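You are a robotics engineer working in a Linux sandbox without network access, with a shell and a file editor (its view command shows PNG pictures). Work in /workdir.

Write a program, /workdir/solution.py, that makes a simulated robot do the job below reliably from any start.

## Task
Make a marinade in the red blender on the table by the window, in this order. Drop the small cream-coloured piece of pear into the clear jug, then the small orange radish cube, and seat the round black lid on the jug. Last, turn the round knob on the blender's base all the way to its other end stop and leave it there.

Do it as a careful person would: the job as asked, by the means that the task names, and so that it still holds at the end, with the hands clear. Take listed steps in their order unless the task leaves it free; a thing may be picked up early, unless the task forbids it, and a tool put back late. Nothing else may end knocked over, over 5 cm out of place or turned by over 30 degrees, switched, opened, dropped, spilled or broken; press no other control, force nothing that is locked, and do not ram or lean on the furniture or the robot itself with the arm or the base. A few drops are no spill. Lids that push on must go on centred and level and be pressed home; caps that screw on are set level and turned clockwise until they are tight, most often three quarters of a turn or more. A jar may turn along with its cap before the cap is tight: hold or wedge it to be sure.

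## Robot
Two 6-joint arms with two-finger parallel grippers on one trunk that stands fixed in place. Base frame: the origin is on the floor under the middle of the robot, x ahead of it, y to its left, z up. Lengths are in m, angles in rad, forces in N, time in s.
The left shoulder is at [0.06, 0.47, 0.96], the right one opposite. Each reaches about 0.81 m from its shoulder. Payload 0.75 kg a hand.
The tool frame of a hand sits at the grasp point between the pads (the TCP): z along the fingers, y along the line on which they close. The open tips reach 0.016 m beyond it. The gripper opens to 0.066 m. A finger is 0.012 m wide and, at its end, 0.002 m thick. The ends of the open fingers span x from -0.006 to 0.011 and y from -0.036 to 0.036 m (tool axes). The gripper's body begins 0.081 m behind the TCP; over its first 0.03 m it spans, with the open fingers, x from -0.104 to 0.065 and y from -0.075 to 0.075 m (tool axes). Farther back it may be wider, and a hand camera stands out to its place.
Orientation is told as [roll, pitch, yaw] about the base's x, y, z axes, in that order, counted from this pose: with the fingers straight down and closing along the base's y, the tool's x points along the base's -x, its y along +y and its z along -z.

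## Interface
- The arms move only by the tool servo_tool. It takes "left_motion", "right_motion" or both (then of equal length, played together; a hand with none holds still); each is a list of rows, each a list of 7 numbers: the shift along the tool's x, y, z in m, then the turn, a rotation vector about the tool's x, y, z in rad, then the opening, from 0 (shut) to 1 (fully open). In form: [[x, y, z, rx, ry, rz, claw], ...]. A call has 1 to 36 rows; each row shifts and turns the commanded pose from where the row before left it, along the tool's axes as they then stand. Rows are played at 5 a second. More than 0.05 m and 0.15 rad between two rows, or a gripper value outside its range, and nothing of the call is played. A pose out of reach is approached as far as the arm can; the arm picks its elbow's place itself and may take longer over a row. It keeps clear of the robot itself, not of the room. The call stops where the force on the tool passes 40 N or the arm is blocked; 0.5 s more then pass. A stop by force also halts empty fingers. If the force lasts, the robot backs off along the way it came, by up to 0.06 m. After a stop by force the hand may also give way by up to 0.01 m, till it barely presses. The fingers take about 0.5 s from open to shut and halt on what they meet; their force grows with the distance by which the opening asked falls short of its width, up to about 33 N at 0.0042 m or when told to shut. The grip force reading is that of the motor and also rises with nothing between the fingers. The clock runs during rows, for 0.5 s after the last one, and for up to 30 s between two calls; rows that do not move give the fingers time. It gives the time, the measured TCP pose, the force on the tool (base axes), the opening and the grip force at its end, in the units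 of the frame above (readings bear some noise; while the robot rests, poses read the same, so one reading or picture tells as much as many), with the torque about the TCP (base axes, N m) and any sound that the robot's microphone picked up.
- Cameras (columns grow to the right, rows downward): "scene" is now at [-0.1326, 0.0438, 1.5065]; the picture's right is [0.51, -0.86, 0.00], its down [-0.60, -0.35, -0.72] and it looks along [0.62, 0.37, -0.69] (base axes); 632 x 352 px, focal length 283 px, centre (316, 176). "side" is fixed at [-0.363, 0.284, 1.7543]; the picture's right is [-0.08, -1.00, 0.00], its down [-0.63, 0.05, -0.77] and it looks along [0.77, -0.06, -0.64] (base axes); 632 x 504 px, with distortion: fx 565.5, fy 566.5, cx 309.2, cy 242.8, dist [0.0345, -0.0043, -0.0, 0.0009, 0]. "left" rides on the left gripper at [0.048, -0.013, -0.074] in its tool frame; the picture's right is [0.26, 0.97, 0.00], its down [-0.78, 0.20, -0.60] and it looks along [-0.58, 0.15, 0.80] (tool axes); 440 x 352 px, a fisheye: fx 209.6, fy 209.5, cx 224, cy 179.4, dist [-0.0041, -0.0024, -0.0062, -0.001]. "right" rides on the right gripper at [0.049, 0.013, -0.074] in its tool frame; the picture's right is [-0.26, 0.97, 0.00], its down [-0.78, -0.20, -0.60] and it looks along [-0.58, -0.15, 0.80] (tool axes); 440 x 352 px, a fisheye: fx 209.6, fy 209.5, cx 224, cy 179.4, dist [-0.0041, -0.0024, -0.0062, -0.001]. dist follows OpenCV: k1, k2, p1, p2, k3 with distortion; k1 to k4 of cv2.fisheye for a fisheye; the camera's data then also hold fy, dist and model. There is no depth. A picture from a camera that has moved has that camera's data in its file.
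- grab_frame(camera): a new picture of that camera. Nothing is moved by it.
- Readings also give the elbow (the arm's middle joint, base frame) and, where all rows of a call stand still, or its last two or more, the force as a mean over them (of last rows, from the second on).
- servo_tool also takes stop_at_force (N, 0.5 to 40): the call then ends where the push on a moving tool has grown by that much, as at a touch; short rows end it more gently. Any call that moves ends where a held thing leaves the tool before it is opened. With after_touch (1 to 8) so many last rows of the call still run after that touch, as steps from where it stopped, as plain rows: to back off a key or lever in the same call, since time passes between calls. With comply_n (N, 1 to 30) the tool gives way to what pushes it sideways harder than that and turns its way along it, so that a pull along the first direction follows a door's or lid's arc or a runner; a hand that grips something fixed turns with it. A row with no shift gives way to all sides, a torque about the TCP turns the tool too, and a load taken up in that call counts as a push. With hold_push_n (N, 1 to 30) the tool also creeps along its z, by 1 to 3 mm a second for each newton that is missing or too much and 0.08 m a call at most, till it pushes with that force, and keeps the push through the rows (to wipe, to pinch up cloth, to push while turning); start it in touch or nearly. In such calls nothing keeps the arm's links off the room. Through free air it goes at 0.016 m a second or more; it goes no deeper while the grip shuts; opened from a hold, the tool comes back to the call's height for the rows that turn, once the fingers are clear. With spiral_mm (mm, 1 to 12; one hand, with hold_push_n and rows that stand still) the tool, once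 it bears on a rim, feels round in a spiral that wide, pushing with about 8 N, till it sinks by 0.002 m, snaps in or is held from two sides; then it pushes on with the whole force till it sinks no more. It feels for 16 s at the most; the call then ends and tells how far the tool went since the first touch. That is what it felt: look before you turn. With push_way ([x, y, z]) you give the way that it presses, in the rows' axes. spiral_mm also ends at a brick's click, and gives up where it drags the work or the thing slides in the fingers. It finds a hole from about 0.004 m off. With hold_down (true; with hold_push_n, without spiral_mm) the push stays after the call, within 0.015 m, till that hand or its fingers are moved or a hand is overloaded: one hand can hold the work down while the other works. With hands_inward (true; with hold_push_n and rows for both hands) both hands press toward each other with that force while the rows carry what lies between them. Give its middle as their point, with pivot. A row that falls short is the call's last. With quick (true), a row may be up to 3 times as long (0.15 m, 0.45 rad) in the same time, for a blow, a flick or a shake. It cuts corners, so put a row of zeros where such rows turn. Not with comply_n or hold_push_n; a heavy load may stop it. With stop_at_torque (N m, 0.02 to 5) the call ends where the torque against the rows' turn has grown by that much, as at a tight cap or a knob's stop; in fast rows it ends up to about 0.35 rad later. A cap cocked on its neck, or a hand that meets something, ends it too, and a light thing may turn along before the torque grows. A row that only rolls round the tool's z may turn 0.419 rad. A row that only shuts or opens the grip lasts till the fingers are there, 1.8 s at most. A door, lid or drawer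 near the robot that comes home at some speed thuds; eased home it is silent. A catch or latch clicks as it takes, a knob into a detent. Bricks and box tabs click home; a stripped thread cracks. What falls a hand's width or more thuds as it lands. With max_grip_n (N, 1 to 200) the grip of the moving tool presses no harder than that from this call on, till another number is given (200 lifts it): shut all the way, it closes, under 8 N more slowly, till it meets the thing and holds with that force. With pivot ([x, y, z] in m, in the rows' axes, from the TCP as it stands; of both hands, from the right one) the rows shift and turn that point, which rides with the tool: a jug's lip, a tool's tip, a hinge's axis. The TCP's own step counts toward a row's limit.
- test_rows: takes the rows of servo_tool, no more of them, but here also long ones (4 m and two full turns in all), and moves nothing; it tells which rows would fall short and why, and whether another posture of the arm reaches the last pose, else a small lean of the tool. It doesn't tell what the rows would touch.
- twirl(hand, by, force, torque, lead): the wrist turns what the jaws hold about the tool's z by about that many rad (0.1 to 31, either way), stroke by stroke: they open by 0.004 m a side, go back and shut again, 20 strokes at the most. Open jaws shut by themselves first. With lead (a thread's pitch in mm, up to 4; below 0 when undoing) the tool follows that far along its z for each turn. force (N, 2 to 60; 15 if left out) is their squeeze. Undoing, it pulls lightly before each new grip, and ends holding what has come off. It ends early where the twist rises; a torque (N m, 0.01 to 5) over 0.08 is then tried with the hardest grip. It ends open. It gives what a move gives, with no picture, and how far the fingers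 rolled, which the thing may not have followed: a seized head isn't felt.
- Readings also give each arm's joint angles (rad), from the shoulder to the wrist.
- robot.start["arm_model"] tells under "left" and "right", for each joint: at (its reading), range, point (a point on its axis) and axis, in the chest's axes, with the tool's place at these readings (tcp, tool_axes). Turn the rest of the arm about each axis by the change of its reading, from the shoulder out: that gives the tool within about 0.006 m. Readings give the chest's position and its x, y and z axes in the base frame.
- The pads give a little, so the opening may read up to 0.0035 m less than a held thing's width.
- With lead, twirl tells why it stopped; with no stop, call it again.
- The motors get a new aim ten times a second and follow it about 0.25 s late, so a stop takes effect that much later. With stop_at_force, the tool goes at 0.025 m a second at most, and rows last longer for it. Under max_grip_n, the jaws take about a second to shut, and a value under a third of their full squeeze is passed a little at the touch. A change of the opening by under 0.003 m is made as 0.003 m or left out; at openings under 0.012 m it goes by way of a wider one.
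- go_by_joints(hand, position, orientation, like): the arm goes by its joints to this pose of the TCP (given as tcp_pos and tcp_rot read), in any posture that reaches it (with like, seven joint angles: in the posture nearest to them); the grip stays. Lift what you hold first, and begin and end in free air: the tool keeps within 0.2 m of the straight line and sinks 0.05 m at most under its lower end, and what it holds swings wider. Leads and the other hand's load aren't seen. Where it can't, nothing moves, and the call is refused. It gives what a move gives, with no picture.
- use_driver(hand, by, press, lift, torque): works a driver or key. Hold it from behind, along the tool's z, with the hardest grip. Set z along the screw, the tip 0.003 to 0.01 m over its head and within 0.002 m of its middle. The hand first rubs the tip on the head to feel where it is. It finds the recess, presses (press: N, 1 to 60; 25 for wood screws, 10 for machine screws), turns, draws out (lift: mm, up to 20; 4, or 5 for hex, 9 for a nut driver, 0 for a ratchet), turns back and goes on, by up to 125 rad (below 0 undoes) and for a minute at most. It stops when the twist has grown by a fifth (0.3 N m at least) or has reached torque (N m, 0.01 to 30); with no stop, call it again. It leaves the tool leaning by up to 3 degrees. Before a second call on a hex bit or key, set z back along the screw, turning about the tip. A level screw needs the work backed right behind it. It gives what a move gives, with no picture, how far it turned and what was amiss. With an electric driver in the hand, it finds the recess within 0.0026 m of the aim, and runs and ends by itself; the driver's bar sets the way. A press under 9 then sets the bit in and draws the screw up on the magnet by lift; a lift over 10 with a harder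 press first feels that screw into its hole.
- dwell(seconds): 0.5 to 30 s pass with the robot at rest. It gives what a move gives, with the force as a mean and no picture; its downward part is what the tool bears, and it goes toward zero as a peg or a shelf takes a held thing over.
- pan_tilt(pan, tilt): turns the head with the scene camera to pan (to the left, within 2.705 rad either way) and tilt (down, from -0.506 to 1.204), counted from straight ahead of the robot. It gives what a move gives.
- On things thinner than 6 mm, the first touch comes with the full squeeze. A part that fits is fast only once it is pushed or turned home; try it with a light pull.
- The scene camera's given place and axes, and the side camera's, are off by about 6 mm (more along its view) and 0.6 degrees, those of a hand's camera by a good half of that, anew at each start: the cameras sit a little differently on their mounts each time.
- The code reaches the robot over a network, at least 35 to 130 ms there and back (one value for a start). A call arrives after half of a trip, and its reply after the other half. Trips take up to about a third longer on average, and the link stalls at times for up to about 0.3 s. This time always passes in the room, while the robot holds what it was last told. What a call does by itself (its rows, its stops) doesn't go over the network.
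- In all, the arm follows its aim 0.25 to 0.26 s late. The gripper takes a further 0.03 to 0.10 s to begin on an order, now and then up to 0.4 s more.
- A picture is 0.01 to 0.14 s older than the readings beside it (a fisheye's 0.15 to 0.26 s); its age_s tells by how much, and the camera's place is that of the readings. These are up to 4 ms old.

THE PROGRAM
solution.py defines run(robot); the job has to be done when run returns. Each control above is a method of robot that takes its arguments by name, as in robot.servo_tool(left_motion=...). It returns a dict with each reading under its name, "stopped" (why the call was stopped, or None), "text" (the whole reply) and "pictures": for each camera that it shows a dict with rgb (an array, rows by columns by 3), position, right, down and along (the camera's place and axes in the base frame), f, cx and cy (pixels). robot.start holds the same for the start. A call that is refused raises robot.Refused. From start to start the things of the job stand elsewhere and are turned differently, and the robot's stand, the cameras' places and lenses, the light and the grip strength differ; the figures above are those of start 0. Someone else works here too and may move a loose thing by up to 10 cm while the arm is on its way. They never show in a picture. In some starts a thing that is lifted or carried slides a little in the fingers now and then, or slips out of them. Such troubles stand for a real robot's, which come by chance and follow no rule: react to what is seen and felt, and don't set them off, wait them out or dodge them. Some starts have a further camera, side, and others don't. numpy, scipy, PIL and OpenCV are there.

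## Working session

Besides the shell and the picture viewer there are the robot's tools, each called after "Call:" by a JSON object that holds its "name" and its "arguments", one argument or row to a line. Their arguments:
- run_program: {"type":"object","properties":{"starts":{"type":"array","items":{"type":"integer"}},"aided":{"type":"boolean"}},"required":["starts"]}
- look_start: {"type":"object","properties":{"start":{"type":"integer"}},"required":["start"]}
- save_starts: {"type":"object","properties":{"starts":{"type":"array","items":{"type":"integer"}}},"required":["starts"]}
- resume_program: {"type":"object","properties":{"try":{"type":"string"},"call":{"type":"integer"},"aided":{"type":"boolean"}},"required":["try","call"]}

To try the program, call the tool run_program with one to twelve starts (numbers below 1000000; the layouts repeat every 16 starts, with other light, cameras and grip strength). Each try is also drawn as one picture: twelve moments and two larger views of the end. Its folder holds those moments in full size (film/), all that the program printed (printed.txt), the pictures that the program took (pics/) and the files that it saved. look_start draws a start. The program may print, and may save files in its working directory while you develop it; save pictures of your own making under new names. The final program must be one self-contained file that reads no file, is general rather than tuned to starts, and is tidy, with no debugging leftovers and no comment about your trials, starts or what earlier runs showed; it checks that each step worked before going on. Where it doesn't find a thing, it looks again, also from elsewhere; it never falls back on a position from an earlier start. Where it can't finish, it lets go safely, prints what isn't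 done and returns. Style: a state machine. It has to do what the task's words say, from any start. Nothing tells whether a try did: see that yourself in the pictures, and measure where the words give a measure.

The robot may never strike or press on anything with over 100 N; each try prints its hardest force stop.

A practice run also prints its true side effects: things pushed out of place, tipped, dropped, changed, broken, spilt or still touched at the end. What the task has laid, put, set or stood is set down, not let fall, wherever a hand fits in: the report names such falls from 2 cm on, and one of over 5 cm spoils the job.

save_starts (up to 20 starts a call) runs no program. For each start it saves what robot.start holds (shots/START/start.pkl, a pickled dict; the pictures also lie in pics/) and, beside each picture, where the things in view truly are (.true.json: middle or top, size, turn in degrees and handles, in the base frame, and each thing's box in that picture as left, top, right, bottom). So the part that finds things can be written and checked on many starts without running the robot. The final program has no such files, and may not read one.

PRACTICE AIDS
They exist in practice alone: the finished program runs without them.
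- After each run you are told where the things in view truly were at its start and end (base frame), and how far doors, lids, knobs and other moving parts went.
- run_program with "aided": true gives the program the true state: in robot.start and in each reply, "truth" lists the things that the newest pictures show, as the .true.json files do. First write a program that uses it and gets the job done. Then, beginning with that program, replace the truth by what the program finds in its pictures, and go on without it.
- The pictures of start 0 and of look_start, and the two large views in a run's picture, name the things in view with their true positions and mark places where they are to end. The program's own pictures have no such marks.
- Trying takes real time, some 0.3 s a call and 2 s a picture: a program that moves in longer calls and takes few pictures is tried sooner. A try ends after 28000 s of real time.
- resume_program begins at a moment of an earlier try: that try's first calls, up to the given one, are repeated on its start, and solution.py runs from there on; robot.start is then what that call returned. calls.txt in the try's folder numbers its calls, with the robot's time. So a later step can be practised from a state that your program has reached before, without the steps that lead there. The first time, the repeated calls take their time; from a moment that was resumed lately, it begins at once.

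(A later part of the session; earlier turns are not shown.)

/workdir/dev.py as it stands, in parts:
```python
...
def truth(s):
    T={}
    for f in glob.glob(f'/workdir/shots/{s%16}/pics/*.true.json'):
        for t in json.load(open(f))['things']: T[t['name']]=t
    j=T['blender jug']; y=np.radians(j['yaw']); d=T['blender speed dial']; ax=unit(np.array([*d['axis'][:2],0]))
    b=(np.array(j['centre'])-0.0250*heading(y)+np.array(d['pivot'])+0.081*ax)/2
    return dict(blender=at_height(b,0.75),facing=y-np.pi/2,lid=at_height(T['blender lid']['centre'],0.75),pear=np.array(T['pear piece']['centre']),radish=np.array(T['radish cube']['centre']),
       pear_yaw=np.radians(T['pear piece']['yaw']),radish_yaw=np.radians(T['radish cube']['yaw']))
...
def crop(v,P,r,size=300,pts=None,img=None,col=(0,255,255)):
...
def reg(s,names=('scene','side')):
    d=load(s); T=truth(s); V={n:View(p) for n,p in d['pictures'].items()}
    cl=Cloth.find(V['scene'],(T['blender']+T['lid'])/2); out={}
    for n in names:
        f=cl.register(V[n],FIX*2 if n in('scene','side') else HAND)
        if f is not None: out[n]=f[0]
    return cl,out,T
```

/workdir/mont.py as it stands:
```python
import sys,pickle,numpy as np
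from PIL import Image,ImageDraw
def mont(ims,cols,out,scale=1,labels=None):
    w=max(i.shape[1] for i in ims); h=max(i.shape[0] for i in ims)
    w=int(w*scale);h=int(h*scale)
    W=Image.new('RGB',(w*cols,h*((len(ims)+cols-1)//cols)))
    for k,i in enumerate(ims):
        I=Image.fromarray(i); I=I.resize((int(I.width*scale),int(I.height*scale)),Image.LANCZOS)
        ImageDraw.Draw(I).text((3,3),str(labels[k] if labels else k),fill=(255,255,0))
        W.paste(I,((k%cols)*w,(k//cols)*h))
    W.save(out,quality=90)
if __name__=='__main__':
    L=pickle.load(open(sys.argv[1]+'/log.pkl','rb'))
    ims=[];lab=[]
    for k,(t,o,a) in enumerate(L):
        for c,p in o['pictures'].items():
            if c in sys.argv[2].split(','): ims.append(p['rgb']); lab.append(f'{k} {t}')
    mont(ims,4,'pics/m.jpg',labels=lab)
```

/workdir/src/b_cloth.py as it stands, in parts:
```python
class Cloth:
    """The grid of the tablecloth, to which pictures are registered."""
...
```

View /workdir/pics/m.jpg

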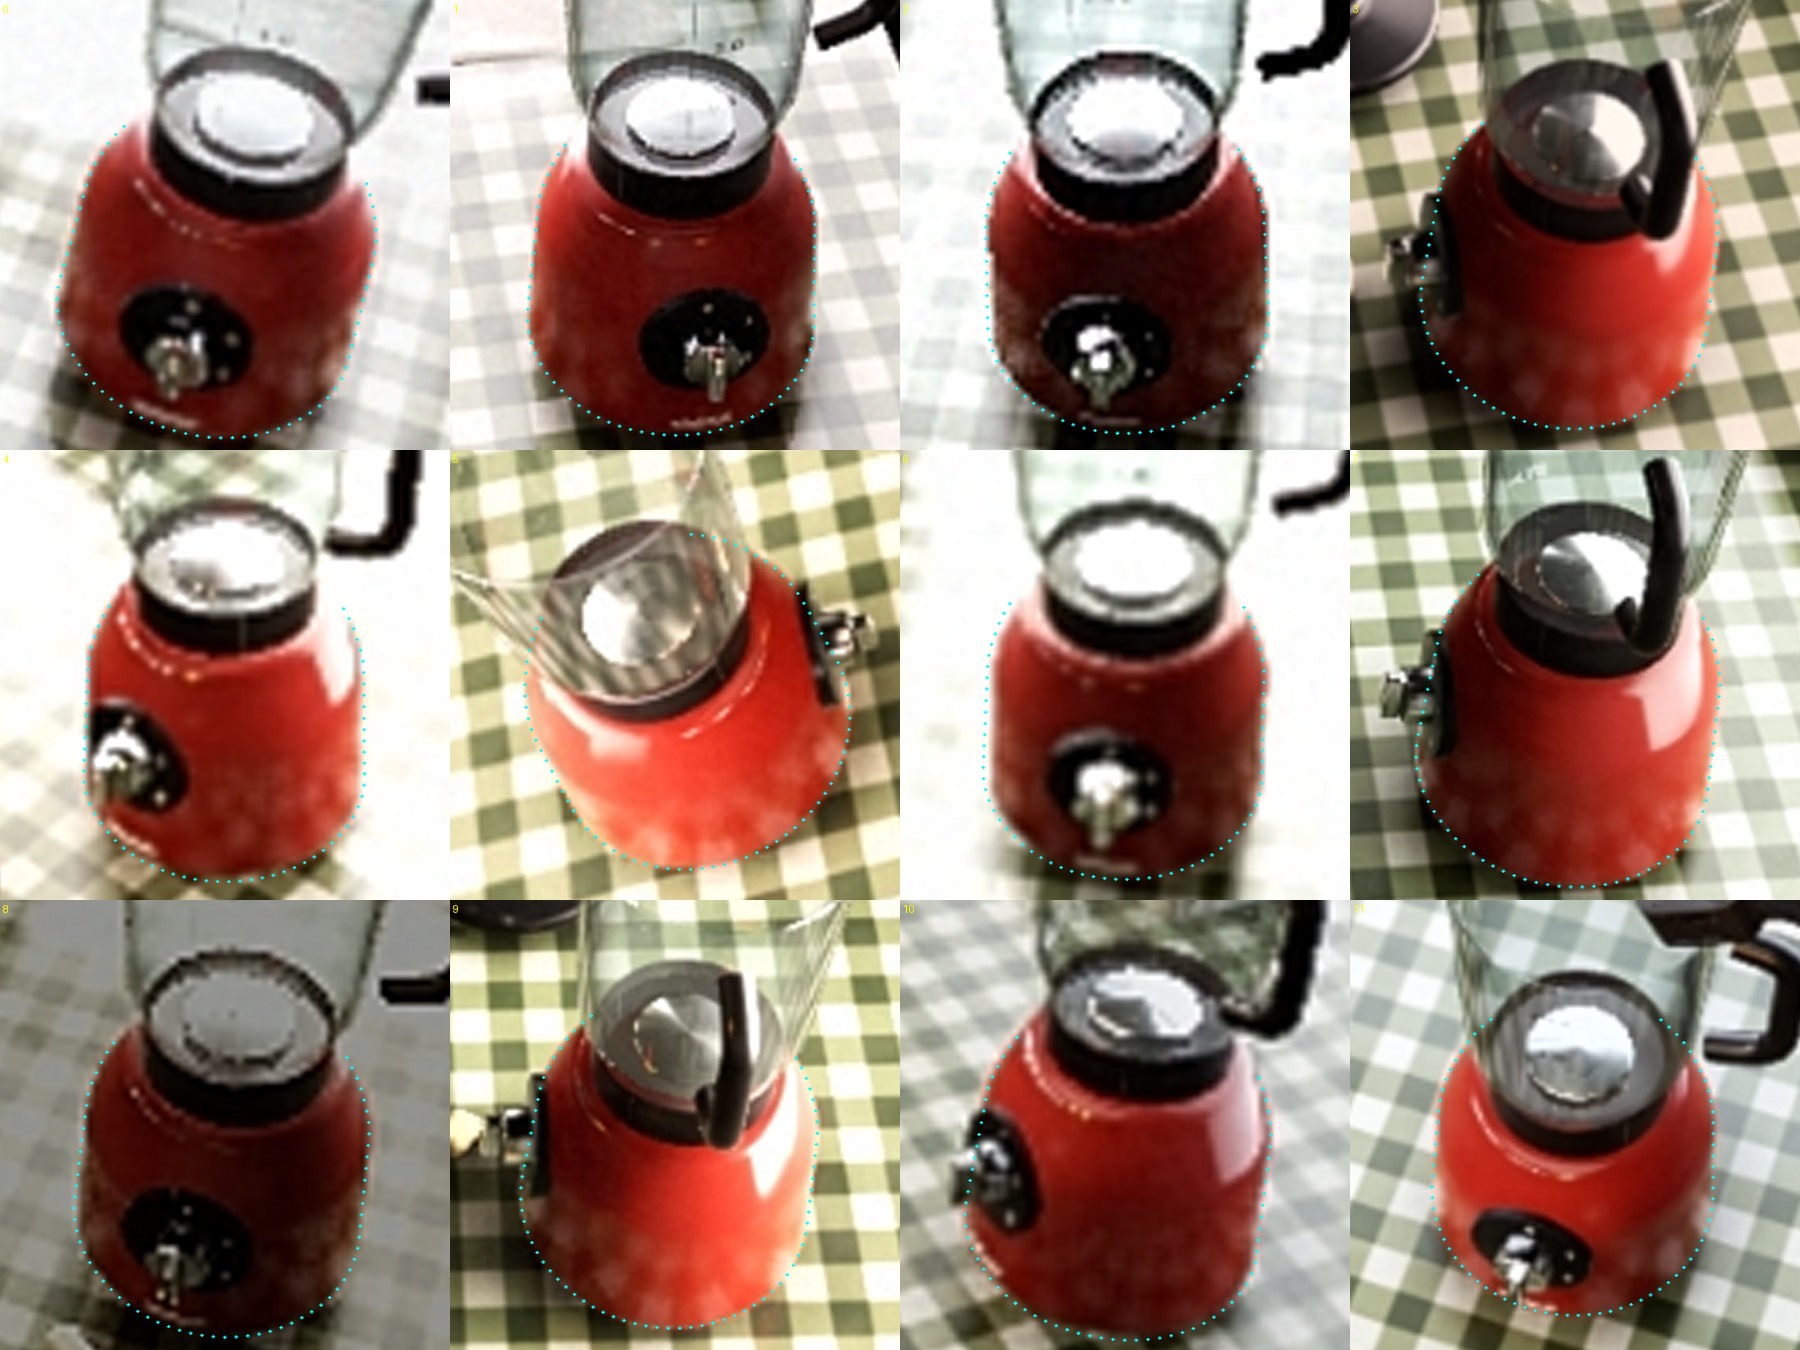

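```bash
cd /workdir; sed -i 's/^HAND=/HCOV=/; s/else HAND)/else HCOV)/' dev.py
python3 t_body.py && echo ok
```

```text
ok
```

View /workdir/pics/m.jpg

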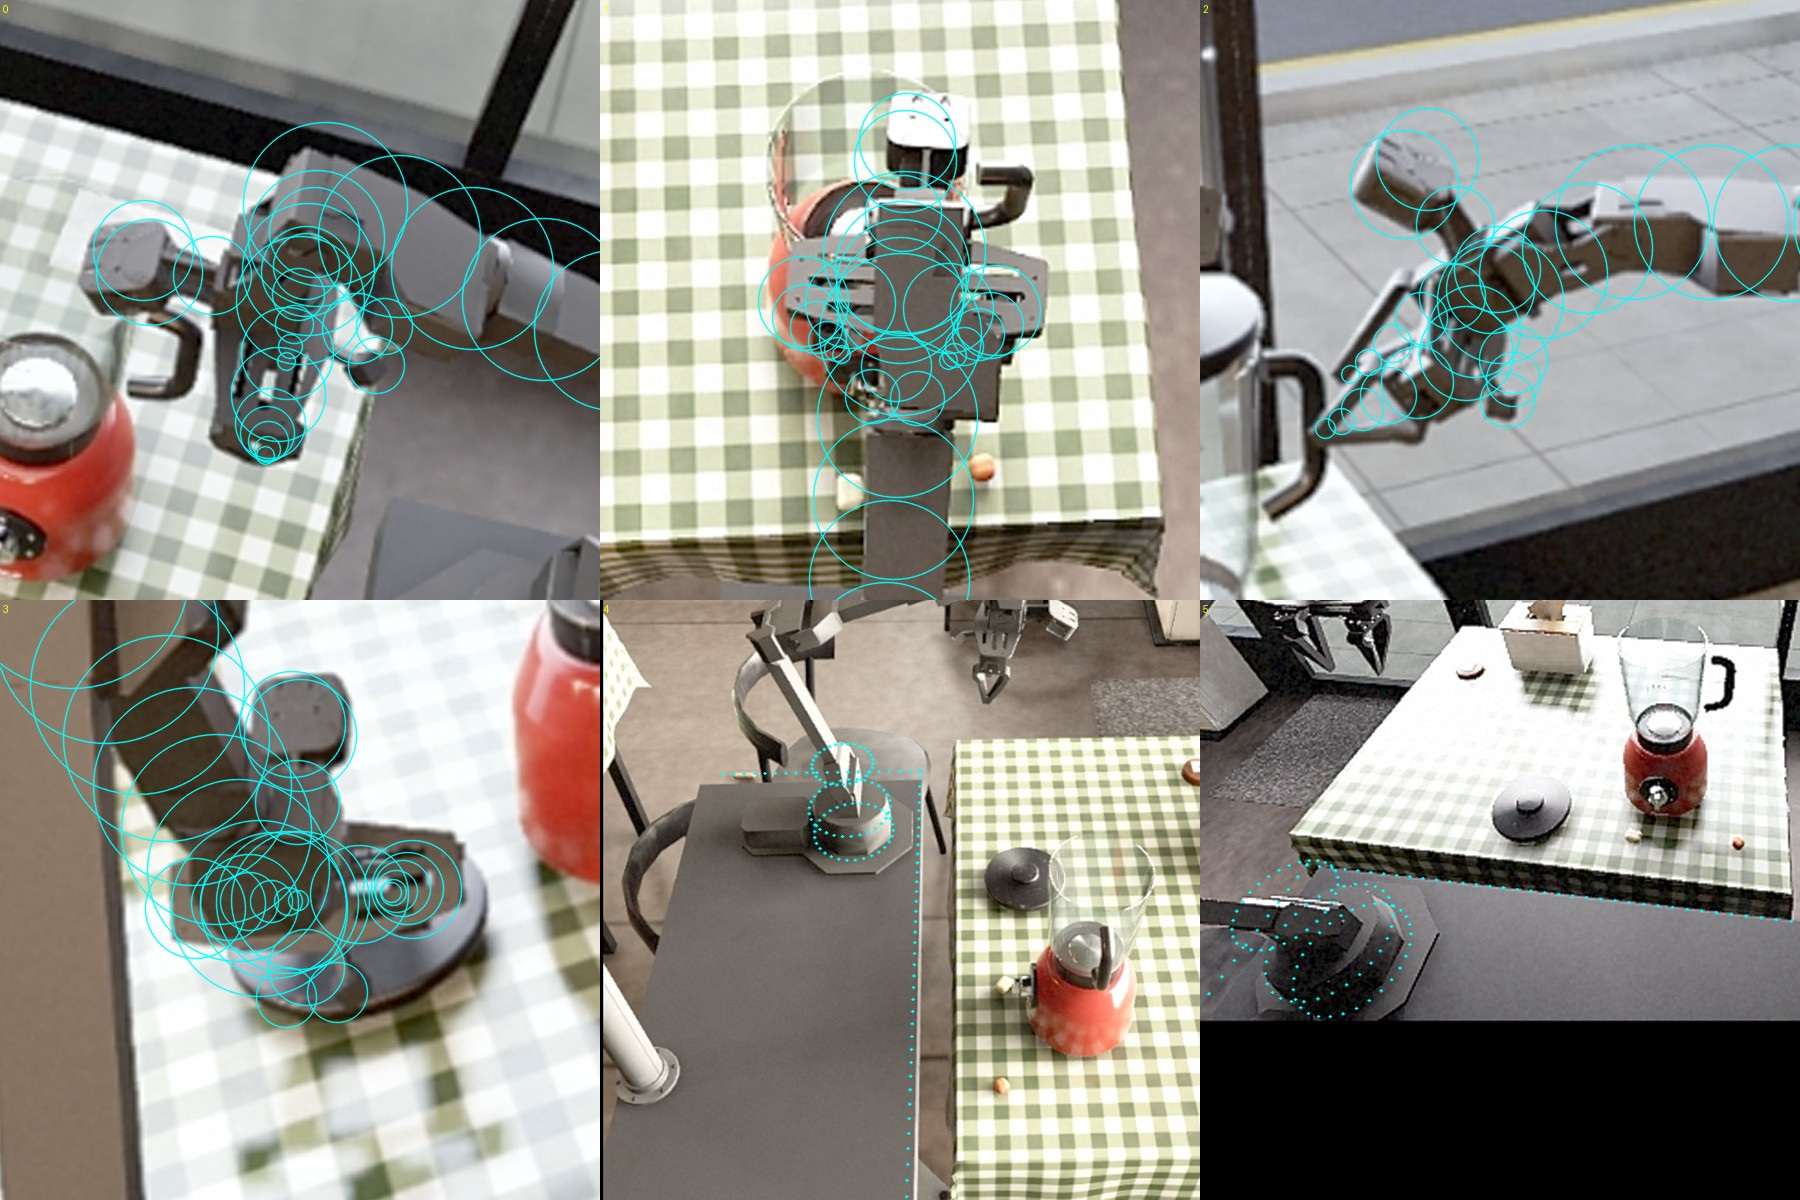

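```bash
cd /workdir && ls -la . src exp runs && cat src/a_base.py
```

```text
.:
total 92
drwxr-xr-x  8 agent agent 4096 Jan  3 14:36 .
drwxr-xr-x 22 root  root  4096 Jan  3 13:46 ..
-rw-r--r--  1 agent agent  740 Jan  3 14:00 an1.py
-rw-r--r--  1 agent agent  942 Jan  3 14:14 an2.py
-rw-r--r--  1 agent agent  725 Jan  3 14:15 an3.py
-rw-r--r--  1 agent agent 1975 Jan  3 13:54 cam.py
-rw-r--r--  1 agent agent 4603 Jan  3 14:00 cloth.py
-rw-r--r--  1 agent agent 1171 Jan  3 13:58 cloth0.py
-rw-r--r--  1 agent agent 1845 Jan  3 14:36 dev.py
drwxr-xr-x  2 agent agent 4096 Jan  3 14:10 exp
-rw-r--r--  1 agent agent  855 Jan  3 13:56 mont.py
drwxr-xr-x  2 agent agent 4096 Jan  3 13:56 pics
drwxr-xr-x  7 agent agent 4096 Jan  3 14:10 runs
drwxr-xr-x 42 agent agent 4096 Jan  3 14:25 shots
-rw-r--r--  1 agent agent  517 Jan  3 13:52 show_truth.py
-rw-r--r--  1 agent agent 4129 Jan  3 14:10 solution.py
drwxr-xr-x  2 agent agent 4096 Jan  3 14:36 src
drwxr-xr-x  3 agent agent 4096 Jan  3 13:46 start0
-rw-r--r--  1 agent agent 1376 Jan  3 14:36 t_body.py
-rw-r--r--  1 agent agent 1625 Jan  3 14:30 t_prof.py

exp:
total 32
drwxr-xr-x 2 agent agent 4096 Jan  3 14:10 .
drwxr-xr-x 8 agent agent 4096 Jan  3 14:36 ..
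-rw-r--r-- 1 agent agent  935 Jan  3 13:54 e1.py
-rw-r--r-- 1 agent agent 1490 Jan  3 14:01 e2.py
-rw-r--r-- 1 agent agent 1629 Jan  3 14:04 e3.py
-rw-r--r-- 1 agent agent 1065 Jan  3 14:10 e4.py
-rw-r--r-- 1 agent agent  961 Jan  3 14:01 kin.py
-rw-r--r-- 1 agent agent 2103 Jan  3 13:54 lib0.py

runs:
total 28
drwxr-xr-x 7 agent agent 4096 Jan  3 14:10 .
drwxr-xr-x 8 agent agent 4096 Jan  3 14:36 ..
drwxr-xr-x 4 agent agent 4096 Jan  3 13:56 002_start0
drwxr-xr-x 4 agent agent 4096 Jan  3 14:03 003_start2
drwxr-xr-x 4 agent agent 4096 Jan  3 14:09 004_start2
drwxr-xr-x 4 agent agent 4096 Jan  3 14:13 005_start2
drwxr-xr-x 4 agent agent 4096 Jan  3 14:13 005_start8

src:
total 36
drwxr-xr-x 2 agent agent 4096 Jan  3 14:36 .
drwxr-xr-x 8 agent agent 4096 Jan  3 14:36 ..
-rw-r--r-- 1 agent agent 5270 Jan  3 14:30 a_base.py
-rw-r--r-- 1 agent agent 9334 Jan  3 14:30 b_cloth.py
-rw-r--r-- 1 agent agent 6022 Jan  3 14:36 d_kin.py
"""Make a marinade: pear, then radish into the blender's jug, lid on, knob to its far stop.

The checks of the tablecloth are the common ruler. Every picture is registered to them, which
tells where the camera truly is, and through the hand cameras also where the hands truly are.
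The job itself is the state machine in class Job at the end of the file.
"""
import copy
import itertools

import cv2
import numpy as np
from scipy.spatial.transform import Rotation

# ---------------------------------------------------------------------------------------------
# What the things are like (m, rad). Profiles are (radius, height above the thing's foot).
# ---------------------------------------------------------------------------------------------
TABLE_Z = 0.75
CHECK = 0.04697
BASE_PROFILE = np.array([(0.082, 0.004), (0.085, 0.012), (0.085, 0.025), (0.084, 0.04), (0.082, 0.06),
                         (0.079, 0.08), (0.076, 0.10), (0.072, 0.115), (0.066, 0.13), (0.058, 0.142)])
UP = np.array([0.0, 0.0, 1.0])


# ---------------------------------------------------------------------------------------------
# Small geometry
# ---------------------------------------------------------------------------------------------
def turn(vector):
    return Rotation.from_rotvec(vector).as_matrix()


def turn_of(matrix):
    return Rotation.from_matrix(matrix).as_rotvec()


def wrap(angle):
    return (angle + np.pi) % (2 * np.pi) - np.pi


def norm(v):
    return np.linalg.norm(v, axis=-1)


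def unit(v):
    return v / (norm(v)[..., None] + 1e-12)


def heading(angle):
    return np.stack([np.cos(angle), np.sin(angle), np.zeros_like(angle)], -1)


def bearing(v):
    return np.arctan2(v[..., 1], v[..., 0])


def at_height(point, z):
    return np.array([point[0], point[1], z])


def apart(a, b):
    return float(np.hypot(a[0] - b[0], a[1] - b[1]))


def rings(profile, count=72):
    """Points on a solid of revolution that stands on the origin."""
    around = heading(np.arange(count) * 2 * np.pi / count)
    return np.concatenate([radius * around + height * UP for radius, height in profile])


# ---------------------------------------------------------------------------------------------
# Pictures
# ---------------------------------------------------------------------------------------------
class View:
    """A picture with the place and lens of its camera."""

    def __init__(self, picture):
        self.rgb = np.asarray(picture["rgb"]).astype(np.float32)
        self.pos = np.array(picture["position"], float)
        axes = np.array([picture["right"], picture["down"], picture["along"]], float).T
        self.rot = Rotation.from_matrix(axes).as_matrix()
        self.focal = np.array([picture["f"], picture.get("fy", picture["f"])], float)
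        self.centre = np.array([picture["cx"], picture["cy"]], float) - 0.5
        self.fisheye = picture.get("model") == "fisheye"
        self.dist = np.array(picture.get("dist", np.zeros(4)), float)
        self.open = np.zeros(self.rgb.shape[:2], np.float32)
        self.open[2:-2, 2:-2] = 1
        self.registered = False

    def placed(self, pos, rot):
        other = copy.copy(self)
        other.pos, other.rot = pos, rot
        return other

    def _stretch(self, square):
        k = self.dist
        if self.fisheye:
            return 1 + square * (k[0] + square * (k[1] + square * (k[2] + square * k[3])))
        return 1 + square * (k[0] + square * k[1])

    def project(self, points):
        local = (np.asarray(points, float) - self.pos) @ self.rot
        side = norm(local[..., :2]) + 1e-12
        angle = np.minimum(np.arctan2(side, local[..., 2]), 1.5 if self.fisheye else 1.1)
        radius = angle if self.fisheye else np.tan(angle)
        return local[..., :2] * (radius * self._stretch(radius ** 2) / side)[..., None] * self.focal + self.centre

    def rays(self, pixels):
        flat = (np.asarray(pixels, float) - self.centre) / self.focal
        seen = norm(flat) + 1e-12
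        radius = seen
        for _ in range(10):
            radius = seen / self._stretch(np.minimum(radius, 1.5) ** 2)
        angle = radius if self.fisheye else np.arctan(radius)
        local = np.concatenate([flat * (np.sin(angle) / seen)[..., None], np.cos(angle)[..., None]], -1)
        return local @ self.rot.T

    def on_level(self, pixels, z):
        rays = self.rays(pixels)
        return self.pos + rays * ((z - self.pos[2]) / np.minimum(rays[..., 2], -1e-3))[..., None]

    def pixel_size(self, points):
        return norm(np.asarray(points) - self.pos) / self.focal[0]

    def shows(self, points):
        return sample(self.open, self.project(points).reshape(1, -1, 2))[0] > 0.99

    def hide(self, points, grow=0):
        """Leaves what lies within the outline of these points out of all measurements."""
        hull = cv2.convexHull(np.round(self.project(points)).astype(np.int32))
        cv2.fillConvexPoly(self.open, hull, 0)
        if grow:
            cv2.polylines(self.open, [hull], True, 0, 2 * grow)


def sample(image, pixels):
    pixels = pixels.astype(np.float32)
    return cv2.remap(image, pixels[..., 0], pixels[..., 1], cv2.INTER_LINEAR)


def smooth(image, sigma):
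    return cv2.GaussianBlur(image.astype(np.float32), (0, 0), sigma)
```

```bash
cd /workdir && cat src/b_cloth.py src/d_kin.py
```

```text
class Cloth:
    """The grid of the tablecloth, to which pictures are registered."""

    STEPS = 9
    REACH = 12

    def __init__(self, angle, origin, middle):
        self.angle = angle
        self.axes = turn(angle * UP)[:, :2]
        self.origin = at_height(origin, TABLE_Z)
        self.middle = at_height(middle, TABLE_Z)

    @classmethod
    def find(cls, view, middle):
        """The cloth around this place; the view's place over the floor plan fixes the frame."""
        angles = np.radians(np.arange(-45, 45, 5))
        counts = [cls(a, middle, middle).phases(view)[2].sum() for a in angles]
        angle = np.angle(np.sum(np.square(counts) * np.exp(4j * angles))) / 4
        fit = cls(angle, middle, middle).register(view, np.diag([0.02, 0.02, 0.06, 0.05, 0.05, 0.015]) ** 2)
        if fit is None:
            return None
        placed = fit[0]
        slip = turn_of(placed.rot @ view.rot.T)[2]
        origin = view.pos + turn(-slip * UP) @ (at_height(middle, TABLE_Z) - placed.pos)
        return cls(angle - slip, origin, middle)

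    def grid(self, around, reach, steps):
        """Points on the cloth, so many to a check, and their cloth coordinates in checks."""
        first = np.round((at_height(around, TABLE_Z) - self.origin) @ self.axes / CHECK)
        line = np.arange(-reach * steps, reach * steps + 1) / steps
        coords = first + np.stack(np.meshgrid(line, line, indexing="ij"), -1)
        return self.origin + coords * CHECK @ self.axes.T, coords

    def phases(self, view):
        """How far the stripes lie off their place, wherever both sets of them show clearly."""
        def box(a):
            return cv2.blur(a.astype(np.float32), (self.STEPS, self.STEPS))

        red, green, blue = np.moveaxis(view.rgb, -1, 0)
        plain = cv2.erode(view.open * (green > 20) * (red < 1.35 * green + 10), np.ones((3, 3)))
        points, coords = self.grid(self.middle, self.REACH, self.STEPS)
        pixels = view.project(points)
        footprint = norm(points - view.pos) * view.pixel_size(points) / (view.pos[2] - TABLE_Z)
        known = (sample(plain, pixels) > 0.99) & (footprint < CHECK / 4)
        gray = sample(smooth((red + blue) / 2, 0.8), pixels)
        cover = box(known)
        detail = (gray - box(gray * known) / (cover + 1e-6)) * known
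        waves = np.stack([box(detail * np.cos(2 * np.pi * c)) - 1j * box(detail * np.sin(2 * np.pi * c))
                          for c in np.moveaxis(coords, -1, 0)], -1)
        share = np.abs(waves) / (np.sqrt(np.abs(box(detail ** 2))) + 1.5)[..., None]
        clear = (cover > 0.97) & (share.min(-1) > 0.27) & (norm(share) > 0.52)
        return points[::3, ::3], np.angle(waves[::3, ::3]), clear[::3, ::3], footprint[::3, ::3]

    def register(self, view, covariance):
        """The view as the cloth places it, the correction (turn, shift) and its covariance."""
        prior = np.linalg.inv(covariance)
        scale = CHECK / (2 * np.pi)
        change = np.zeros(6)
        placed = view
        rough_rounds = 3 if covariance[:3, :3].trace() > 0.02 ** 2 else 0
        for round_ in range(rough_rounds + 4):
            points, phase, clear, footprint = self.phases(placed)
            if clear.sum() < 20:
                return None
            reach = points - placed.pos
            shift = self.axes.T - (reach @ self.axes / reach[..., 2:])[..., None] * UP
            slope = np.concatenate([np.cross(reach[..., None, :], shift), shift], -1)
            noise = np.hypot(0.0007, 0.4 * footprint)
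            step = np.zeros(6)
            if round_ < rough_rounds:
                # Differences between neighbours give the turn with no doubt about whole checks.
                pairs = [(np.s_[2:], np.s_[:-2]), (np.s_[:, 2:], np.s_[:, :-2])]
                both = [clear[a] & clear[b] for a, b in pairs]
                slope = np.concatenate([(slope[a] - slope[b])[m] for (a, b), m in zip(pairs, both)])
                offset = np.concatenate([wrap(phase[a] - phase[b])[m] for (a, b), m in zip(pairs, both)]) * scale
                noise = np.concatenate([noise[a][m] for (a, _), m in zip(pairs, both)])
                if len(noise) < 10:
                    return None
            else:
                slope, noise = slope[clear], noise[clear]
                common = np.angle((np.exp(1j * phase[clear]) / noise[:, None]).sum(0))
                offset = (wrap(phase[clear] - common) + common) * scale
                step[3:] = self.axes @ common * scale
            for _ in range(6):
                misfit = norm(offset - slope @ step) / noise
                weight = (1 + (misfit / max(1.0, 1.5 * np.median(misfit))) ** 2) ** -2 / noise ** 2 / 9
                firmness = np.einsum("n,nij,nik->jk", weight, slope, slope) + prior
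                step = np.linalg.solve(firmness, np.einsum("n,nij,ni->j", weight, slope, offset) - prior @ change)
            placed = placed.placed(placed.pos + step[3:], turn(step[:3]) @ placed.rot)
            change = np.concatenate([turn_of(placed.rot @ view.rot.T), placed.pos - view.pos])
        if np.median(misfit) > 1.2 or (misfit < 2).sum() < 20:
            return None
        placed.registered = True
        return placed, change, np.linalg.inv(firmness)


# ---------------------------------------------------------------------------------------------
# Fitting known shapes to edges
# ---------------------------------------------------------------------------------------------
def outline(view, points, count):
    """Evenly spread points on the silhouette of a convex solid, and its outward normals."""
    ahead = unit(points.mean(0) - view.pos)
    right = unit(np.cross(view.rot[:, 1], ahead))
    reach = points - view.pos
    flat = np.stack([reach @ right, reach @ np.cross(ahead, right)], -1) / np.maximum(reach @ ahead, 1e-3)[:, None]
    order = cv2.convexHull(flat.astype(np.float32), returnPoints=False)[:, 0]
    order = np.append(order, order[0])
    length = np.concatenate([[0], np.cumsum(norm(np.diff(view.project(points[order]), axis=0)))])
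    marks = np.linspace(0, length[-1], count, endpoint=False)
    chosen = np.stack([np.interp(marks, length, points[order, k]) for k in range(3)], -1)
    pixels = view.project(chosen)
    along = unit(np.roll(pixels, -1, 0) - np.roll(pixels, 1, 0))
    normals = np.stack([along[:, 1], -along[:, 0]], -1)
    return chosen, normals * np.sign(np.sum(normals * (pixels - pixels.mean(0))))


def edges(view, image, points, normals, reach):
    """Where along each normal, within reach (pixels), the image falls most steeply, and how."""
    line = np.arange(-np.ceil(reach) - 1.5, np.ceil(reach) + 1.6, 0.5)
    pixels = view.project(points)[:, None] + line[:, None] * normals[:, None]
    values = sample(image, pixels)
    fall = values[:, :-4] - values[:, 4:]
    line = line[2:-2]
    best = 1 + np.argmax((fall * np.exp(-0.3 * (line / reach) ** 2))[:, 1:-1], axis=1)
    before, peak, after = (fall[np.arange(len(best)), best + k] for k in (-1, 0, 1))
    offset = line[best] + 0.25 * np.clip((before - after) / np.minimum(before - 2 * peak + after, -1e-6), -2, 2)
    seen = (sample(view.open, pixels).min(1) > 0.99) & (peak >= np.maximum(before, after))
    return offset, peak * seen, sample(view.open, pixels)[:, len(line) // 2 + 2] > 0.99


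def fit_edges(contours, guess, spread, reaches, contrast):
    """Fits a shape's parameters to edges.

    contours(parameters) lists (view, image, points, normals, slopes), where slopes tells how the
    points move with the parameters. reaches (m) narrows the search from round to round.
    Gives the parameters, their covariance and the share of the visible outline that agrees.
    """
    value = np.array(guess, float)
    prior = np.diag(1 / np.square(spread))
    for reach in reaches:
        rows, offsets, weights, windows, visible = [], [], [], [], 0
        for view, image, points, normals, slopes in contours(value):
            if len(points) == 0:
                continue
            window = max(1.5, reach / np.median(view.pixel_size(points)))
            offset, strength, shown = edges(view, image, points, normals, window)
            moved = view.project(points[:, None] + 1e-5 * slopes) - view.project(points)[:, None]
            rows.append(np.einsum("nki,ni->nk", moved, normals) / 1e-5)
            offsets.append(offset)
            weights.append(np.clip(2 * strength / contrast - 1, 0, 1))
            windows.append(np.full(len(points), max(0.6, window / 4)))
            visible += shown.sum()
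        if visible < 8:
            return value, np.linalg.inv(prior), 0.0
        rows, offsets, weights, windows = map(np.concatenate, (rows, offsets, weights, windows))
        step = np.zeros(len(value))
        for slack in (4, 2, 1, 1, 1):
            misfit = (offsets - rows @ step) / windows
            weight = weights * (1 + (misfit / slack) ** 2) ** -2 / windows ** 2 / 2
            firmness = (rows.T * weight) @ rows + prior
            step = np.linalg.solve(firmness, (rows.T * weight) @ offsets - prior @ (value - guess))
        value += step
    return value, np.linalg.inv(firmness), float(np.sum(weights * (np.abs(misfit) < 2)) / visible)


def redness(view):
    red, green, blue = np.moveaxis(smooth(view.rgb, 0.6), -1, 0)
    return (red - np.maximum(green, blue)) / 100


# ---------------------------------------------------------------------------------------------
# Kinematics. A posture is (waist, shoulder, elbow, forearm roll, wrist pitch, wrist roll).
# ---------------------------------------------------------------------------------------------
SHOULDER = {"left": np.array([0.06, 0.47, 0.96]), "right": np.array([0.06, -0.47, 0.96])}
UPPER_ARM, FOREARM, HAND, CRANK = 0.3059, 0.30, 0.1997, 0.1961
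LOWEST = np.array([-2.0, -1.5, 0.38, -2.9, -1.72, -2.9])
HIGHEST = np.array([2.0, 1.14, 2.98, 2.9, 2.08, 2.9])
FINGERS_DOWN = np.diag([-1.0, 1.0, -1.0])
FLANGE = np.array([[0.0, 0.0, 1.0], [0.0, 1.0, 0.0], [-1.0, 0.0, 0.0]])
FULL_OPENING = 0.066


def about(axis, angle):
    angle = np.asarray(angle, float)
    a, b = (axis + 1) % 3, (axis + 2) % 3
    matrix = np.zeros(angle.shape + (3, 3))
    matrix[..., axis, axis] = 1
    matrix[..., a, a] = matrix[..., b, b] = np.cos(angle)
    matrix[..., b, a] = np.sin(angle)
    matrix[..., a, b] = -np.sin(angle)
    return matrix


def aimed(yaw, tilt):
    """The tool's axes with the fingers raised by tilt from straight down toward yaw."""
    return about(2, yaw) @ about(1, -tilt) @ FINGERS_DOWN


def forward(side, q):
    """The TCP, the tool's axes, the elbow and the wrist of one posture or of many."""
    q = np.moveaxis(np.asarray(q, float), -1, 0)
    waist = about(2, q[0])
    forearm = waist @ about(1, q[1] + q[2] - np.pi / 2)
    elbow = SHOULDER[side] + UPPER_ARM * (waist @ about(1, q[1] + CRANK))[..., 2]
    wrist = elbow + FOREARM * forearm[..., 0]
    rot = forearm @ about(0, q[3]) @ about(1, q[4]) @ about(0, q[5]) @ FLANGE
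    return wrist + HAND * rot[..., 2], rot, elbow, wrist


def postures(side, pos, rot):
    """The postures within the joints' ranges that give this pose."""
    wrist = pos - HAND * rot[:, 2] - SHOULDER[side]
    cosine = (wrist @ wrist - UPPER_ARM ** 2 - FOREARM ** 2) / (2 * UPPER_ARM * FOREARM)
    if abs(cosine) > 1:
        return []
    bend = np.arccos(cosine)
    lean = np.arctan2(norm(wrist[:2]), wrist[2]) - np.arctan2(FOREARM * np.sin(bend), UPPER_ARM + FOREARM * cosine)
    arm = [bearing(wrist), lean - CRANK, bend + CRANK]
    rest = (about(2, arm[0]) @ about(1, arm[1] + arm[2] - np.pi / 2)).T @ rot @ FLANGE.T
    found = [np.array(arm + [np.arctan2(s * rest[1, 0], -s * rest[2, 0]), s * np.arccos(np.clip(rest[0, 0], -1, 1)),
                             np.arctan2(s * rest[0, 1], s * rest[0, 2])]) for s in (1, -1)]
    return [q for q in found if within_range(q)]


def within_range(q):
    return bool(np.all(q >= LOWEST) and np.all(q <= HIGHEST))


def jacobian(side, q):
    """How the tool turns and shifts with each joint."""
    pos, rot = forward(side, np.vstack([q, q + 1e-5 * np.eye(6)]))[:2]
    return np.vstack([turn_of(rot[1:] @ rot[0].T).T, (pos[1:] - pos[0]).T]) / 1e-5


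def posture_near(side, pos, rot, q, rounds=8):
    """The posture next to q for this pose; near a straight wrist the turn gives way, not the place."""
    weight = np.array([1, 1, 1, 10, 10, 10])
    start = q = np.array(q, float)
    for _ in range(rounds):
        now, axes = forward(side, q)[:2]
        slope = jacobian(side, q) * weight[:, None]
        miss = np.concatenate([turn_of(rot @ axes.T), pos - now]) * weight
        step = np.linalg.solve(slope.T @ slope + 0.002 * np.eye(6), slope.T @ miss - 0.002 * (q - start))
        q = q + step * min(1.0, 0.5 / (np.abs(step).max() + 1e-9))
    return q


def between(first, last, step=0.05):
    count = max(1, int(np.ceil(np.abs(last - first).max() / step)))
    return first + np.linspace(0, 1, count + 1)[:, None] * (last - first)


def through(stops, step=0.05):
    return np.concatenate([[stops[0]]] + [between(a, b, step)[1:] for a, b in zip(stops, stops[1:])])


# ---------------------------------------------------------------------------------------------
# Clearance. The robot is a set of balls (x, y, z, radius).
# ---------------------------------------------------------------------------------------------
HAND_BALLS = np.array(
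    [(0.0, y, -0.098, 0.026) for y in (-0.055, -0.028, 0.028, 0.055)]
    + [(0.0, 0.0, z, 0.036) for z in (-0.11, -0.14, -0.17)]
    + [(-0.05, 0.0, -0.115, 0.022), (-0.085, 0.0, -0.105, 0.03), (-0.09, 0.0, -0.125, 0.028),
       (0.035, 0.0, -0.095, 0.02), (0.05, 0.013, -0.082, 0.016), (0.05, -0.013, -0.082, 0.016)])
FINGER_BALLS = np.array([(0.003, 0.001, 0.011, 0.006), (0.003, 0.004, -0.002, 0.008), (0.002, 0.009, -0.02, 0.012),
                         (0.0, 0.016, -0.042, 0.016), (0.0, 0.022, -0.064, 0.02)])
SHELF_TOP, SHELF_FRONT, SHELF_SIDE = 0.835, 0.175, 0.63


def tool_balls(opening):
    finger = FINGER_BALLS + (0, opening / 2, 0, 0)
    return np.concatenate([finger, finger * (1, -1, 1, 1), HAND_BALLS])


def body_balls(side, path, balls):
    """The centres and radii of these balls on the tool, then of the forearm's, along a path."""
    pos, rot, elbow, wrist = forward(side, path)
    on_tool = pos[:, None] + np.einsum("nij,kj->nki", rot, balls[:, :3])
    on_arm = wrist[:, None] + np.linspace(0, 1, 8)[:, None] * (elbow - wrist)[:, None]
    return np.concatenate([on_tool, on_arm], 1), np.concatenate([balls[:, 3], np.full(8, 0.042)])


def to_post(points, centre, radius, low, high):
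    """The distance to an upright cylinder."""
    out = norm(points[..., :2] - centre[:2]) - radius
    over = np.maximum(points[..., 2] - high, low - points[..., 2])
    return np.hypot(np.maximum(out, 0), np.maximum(over, 0)) + np.minimum(np.maximum(out, over), 0)


def to_rod(points, first, last):
    along = last - first
    share = np.clip(np.sum((points - first) * along, -1) / np.sum(along * along, -1), 0, 1)
    return norm(points - first - share[..., None] * along)


def to_shelf(points):
    """The distance to the plate that the arms stand on."""
    out = np.stack([points[..., 0] - SHELF_FRONT, np.abs(points[..., 1]) - SHELF_SIDE, points[..., 2] - SHELF_TOP], -1)
    return norm(np.maximum(out, 0)) + np.minimum(out.max(-1), 0)
```

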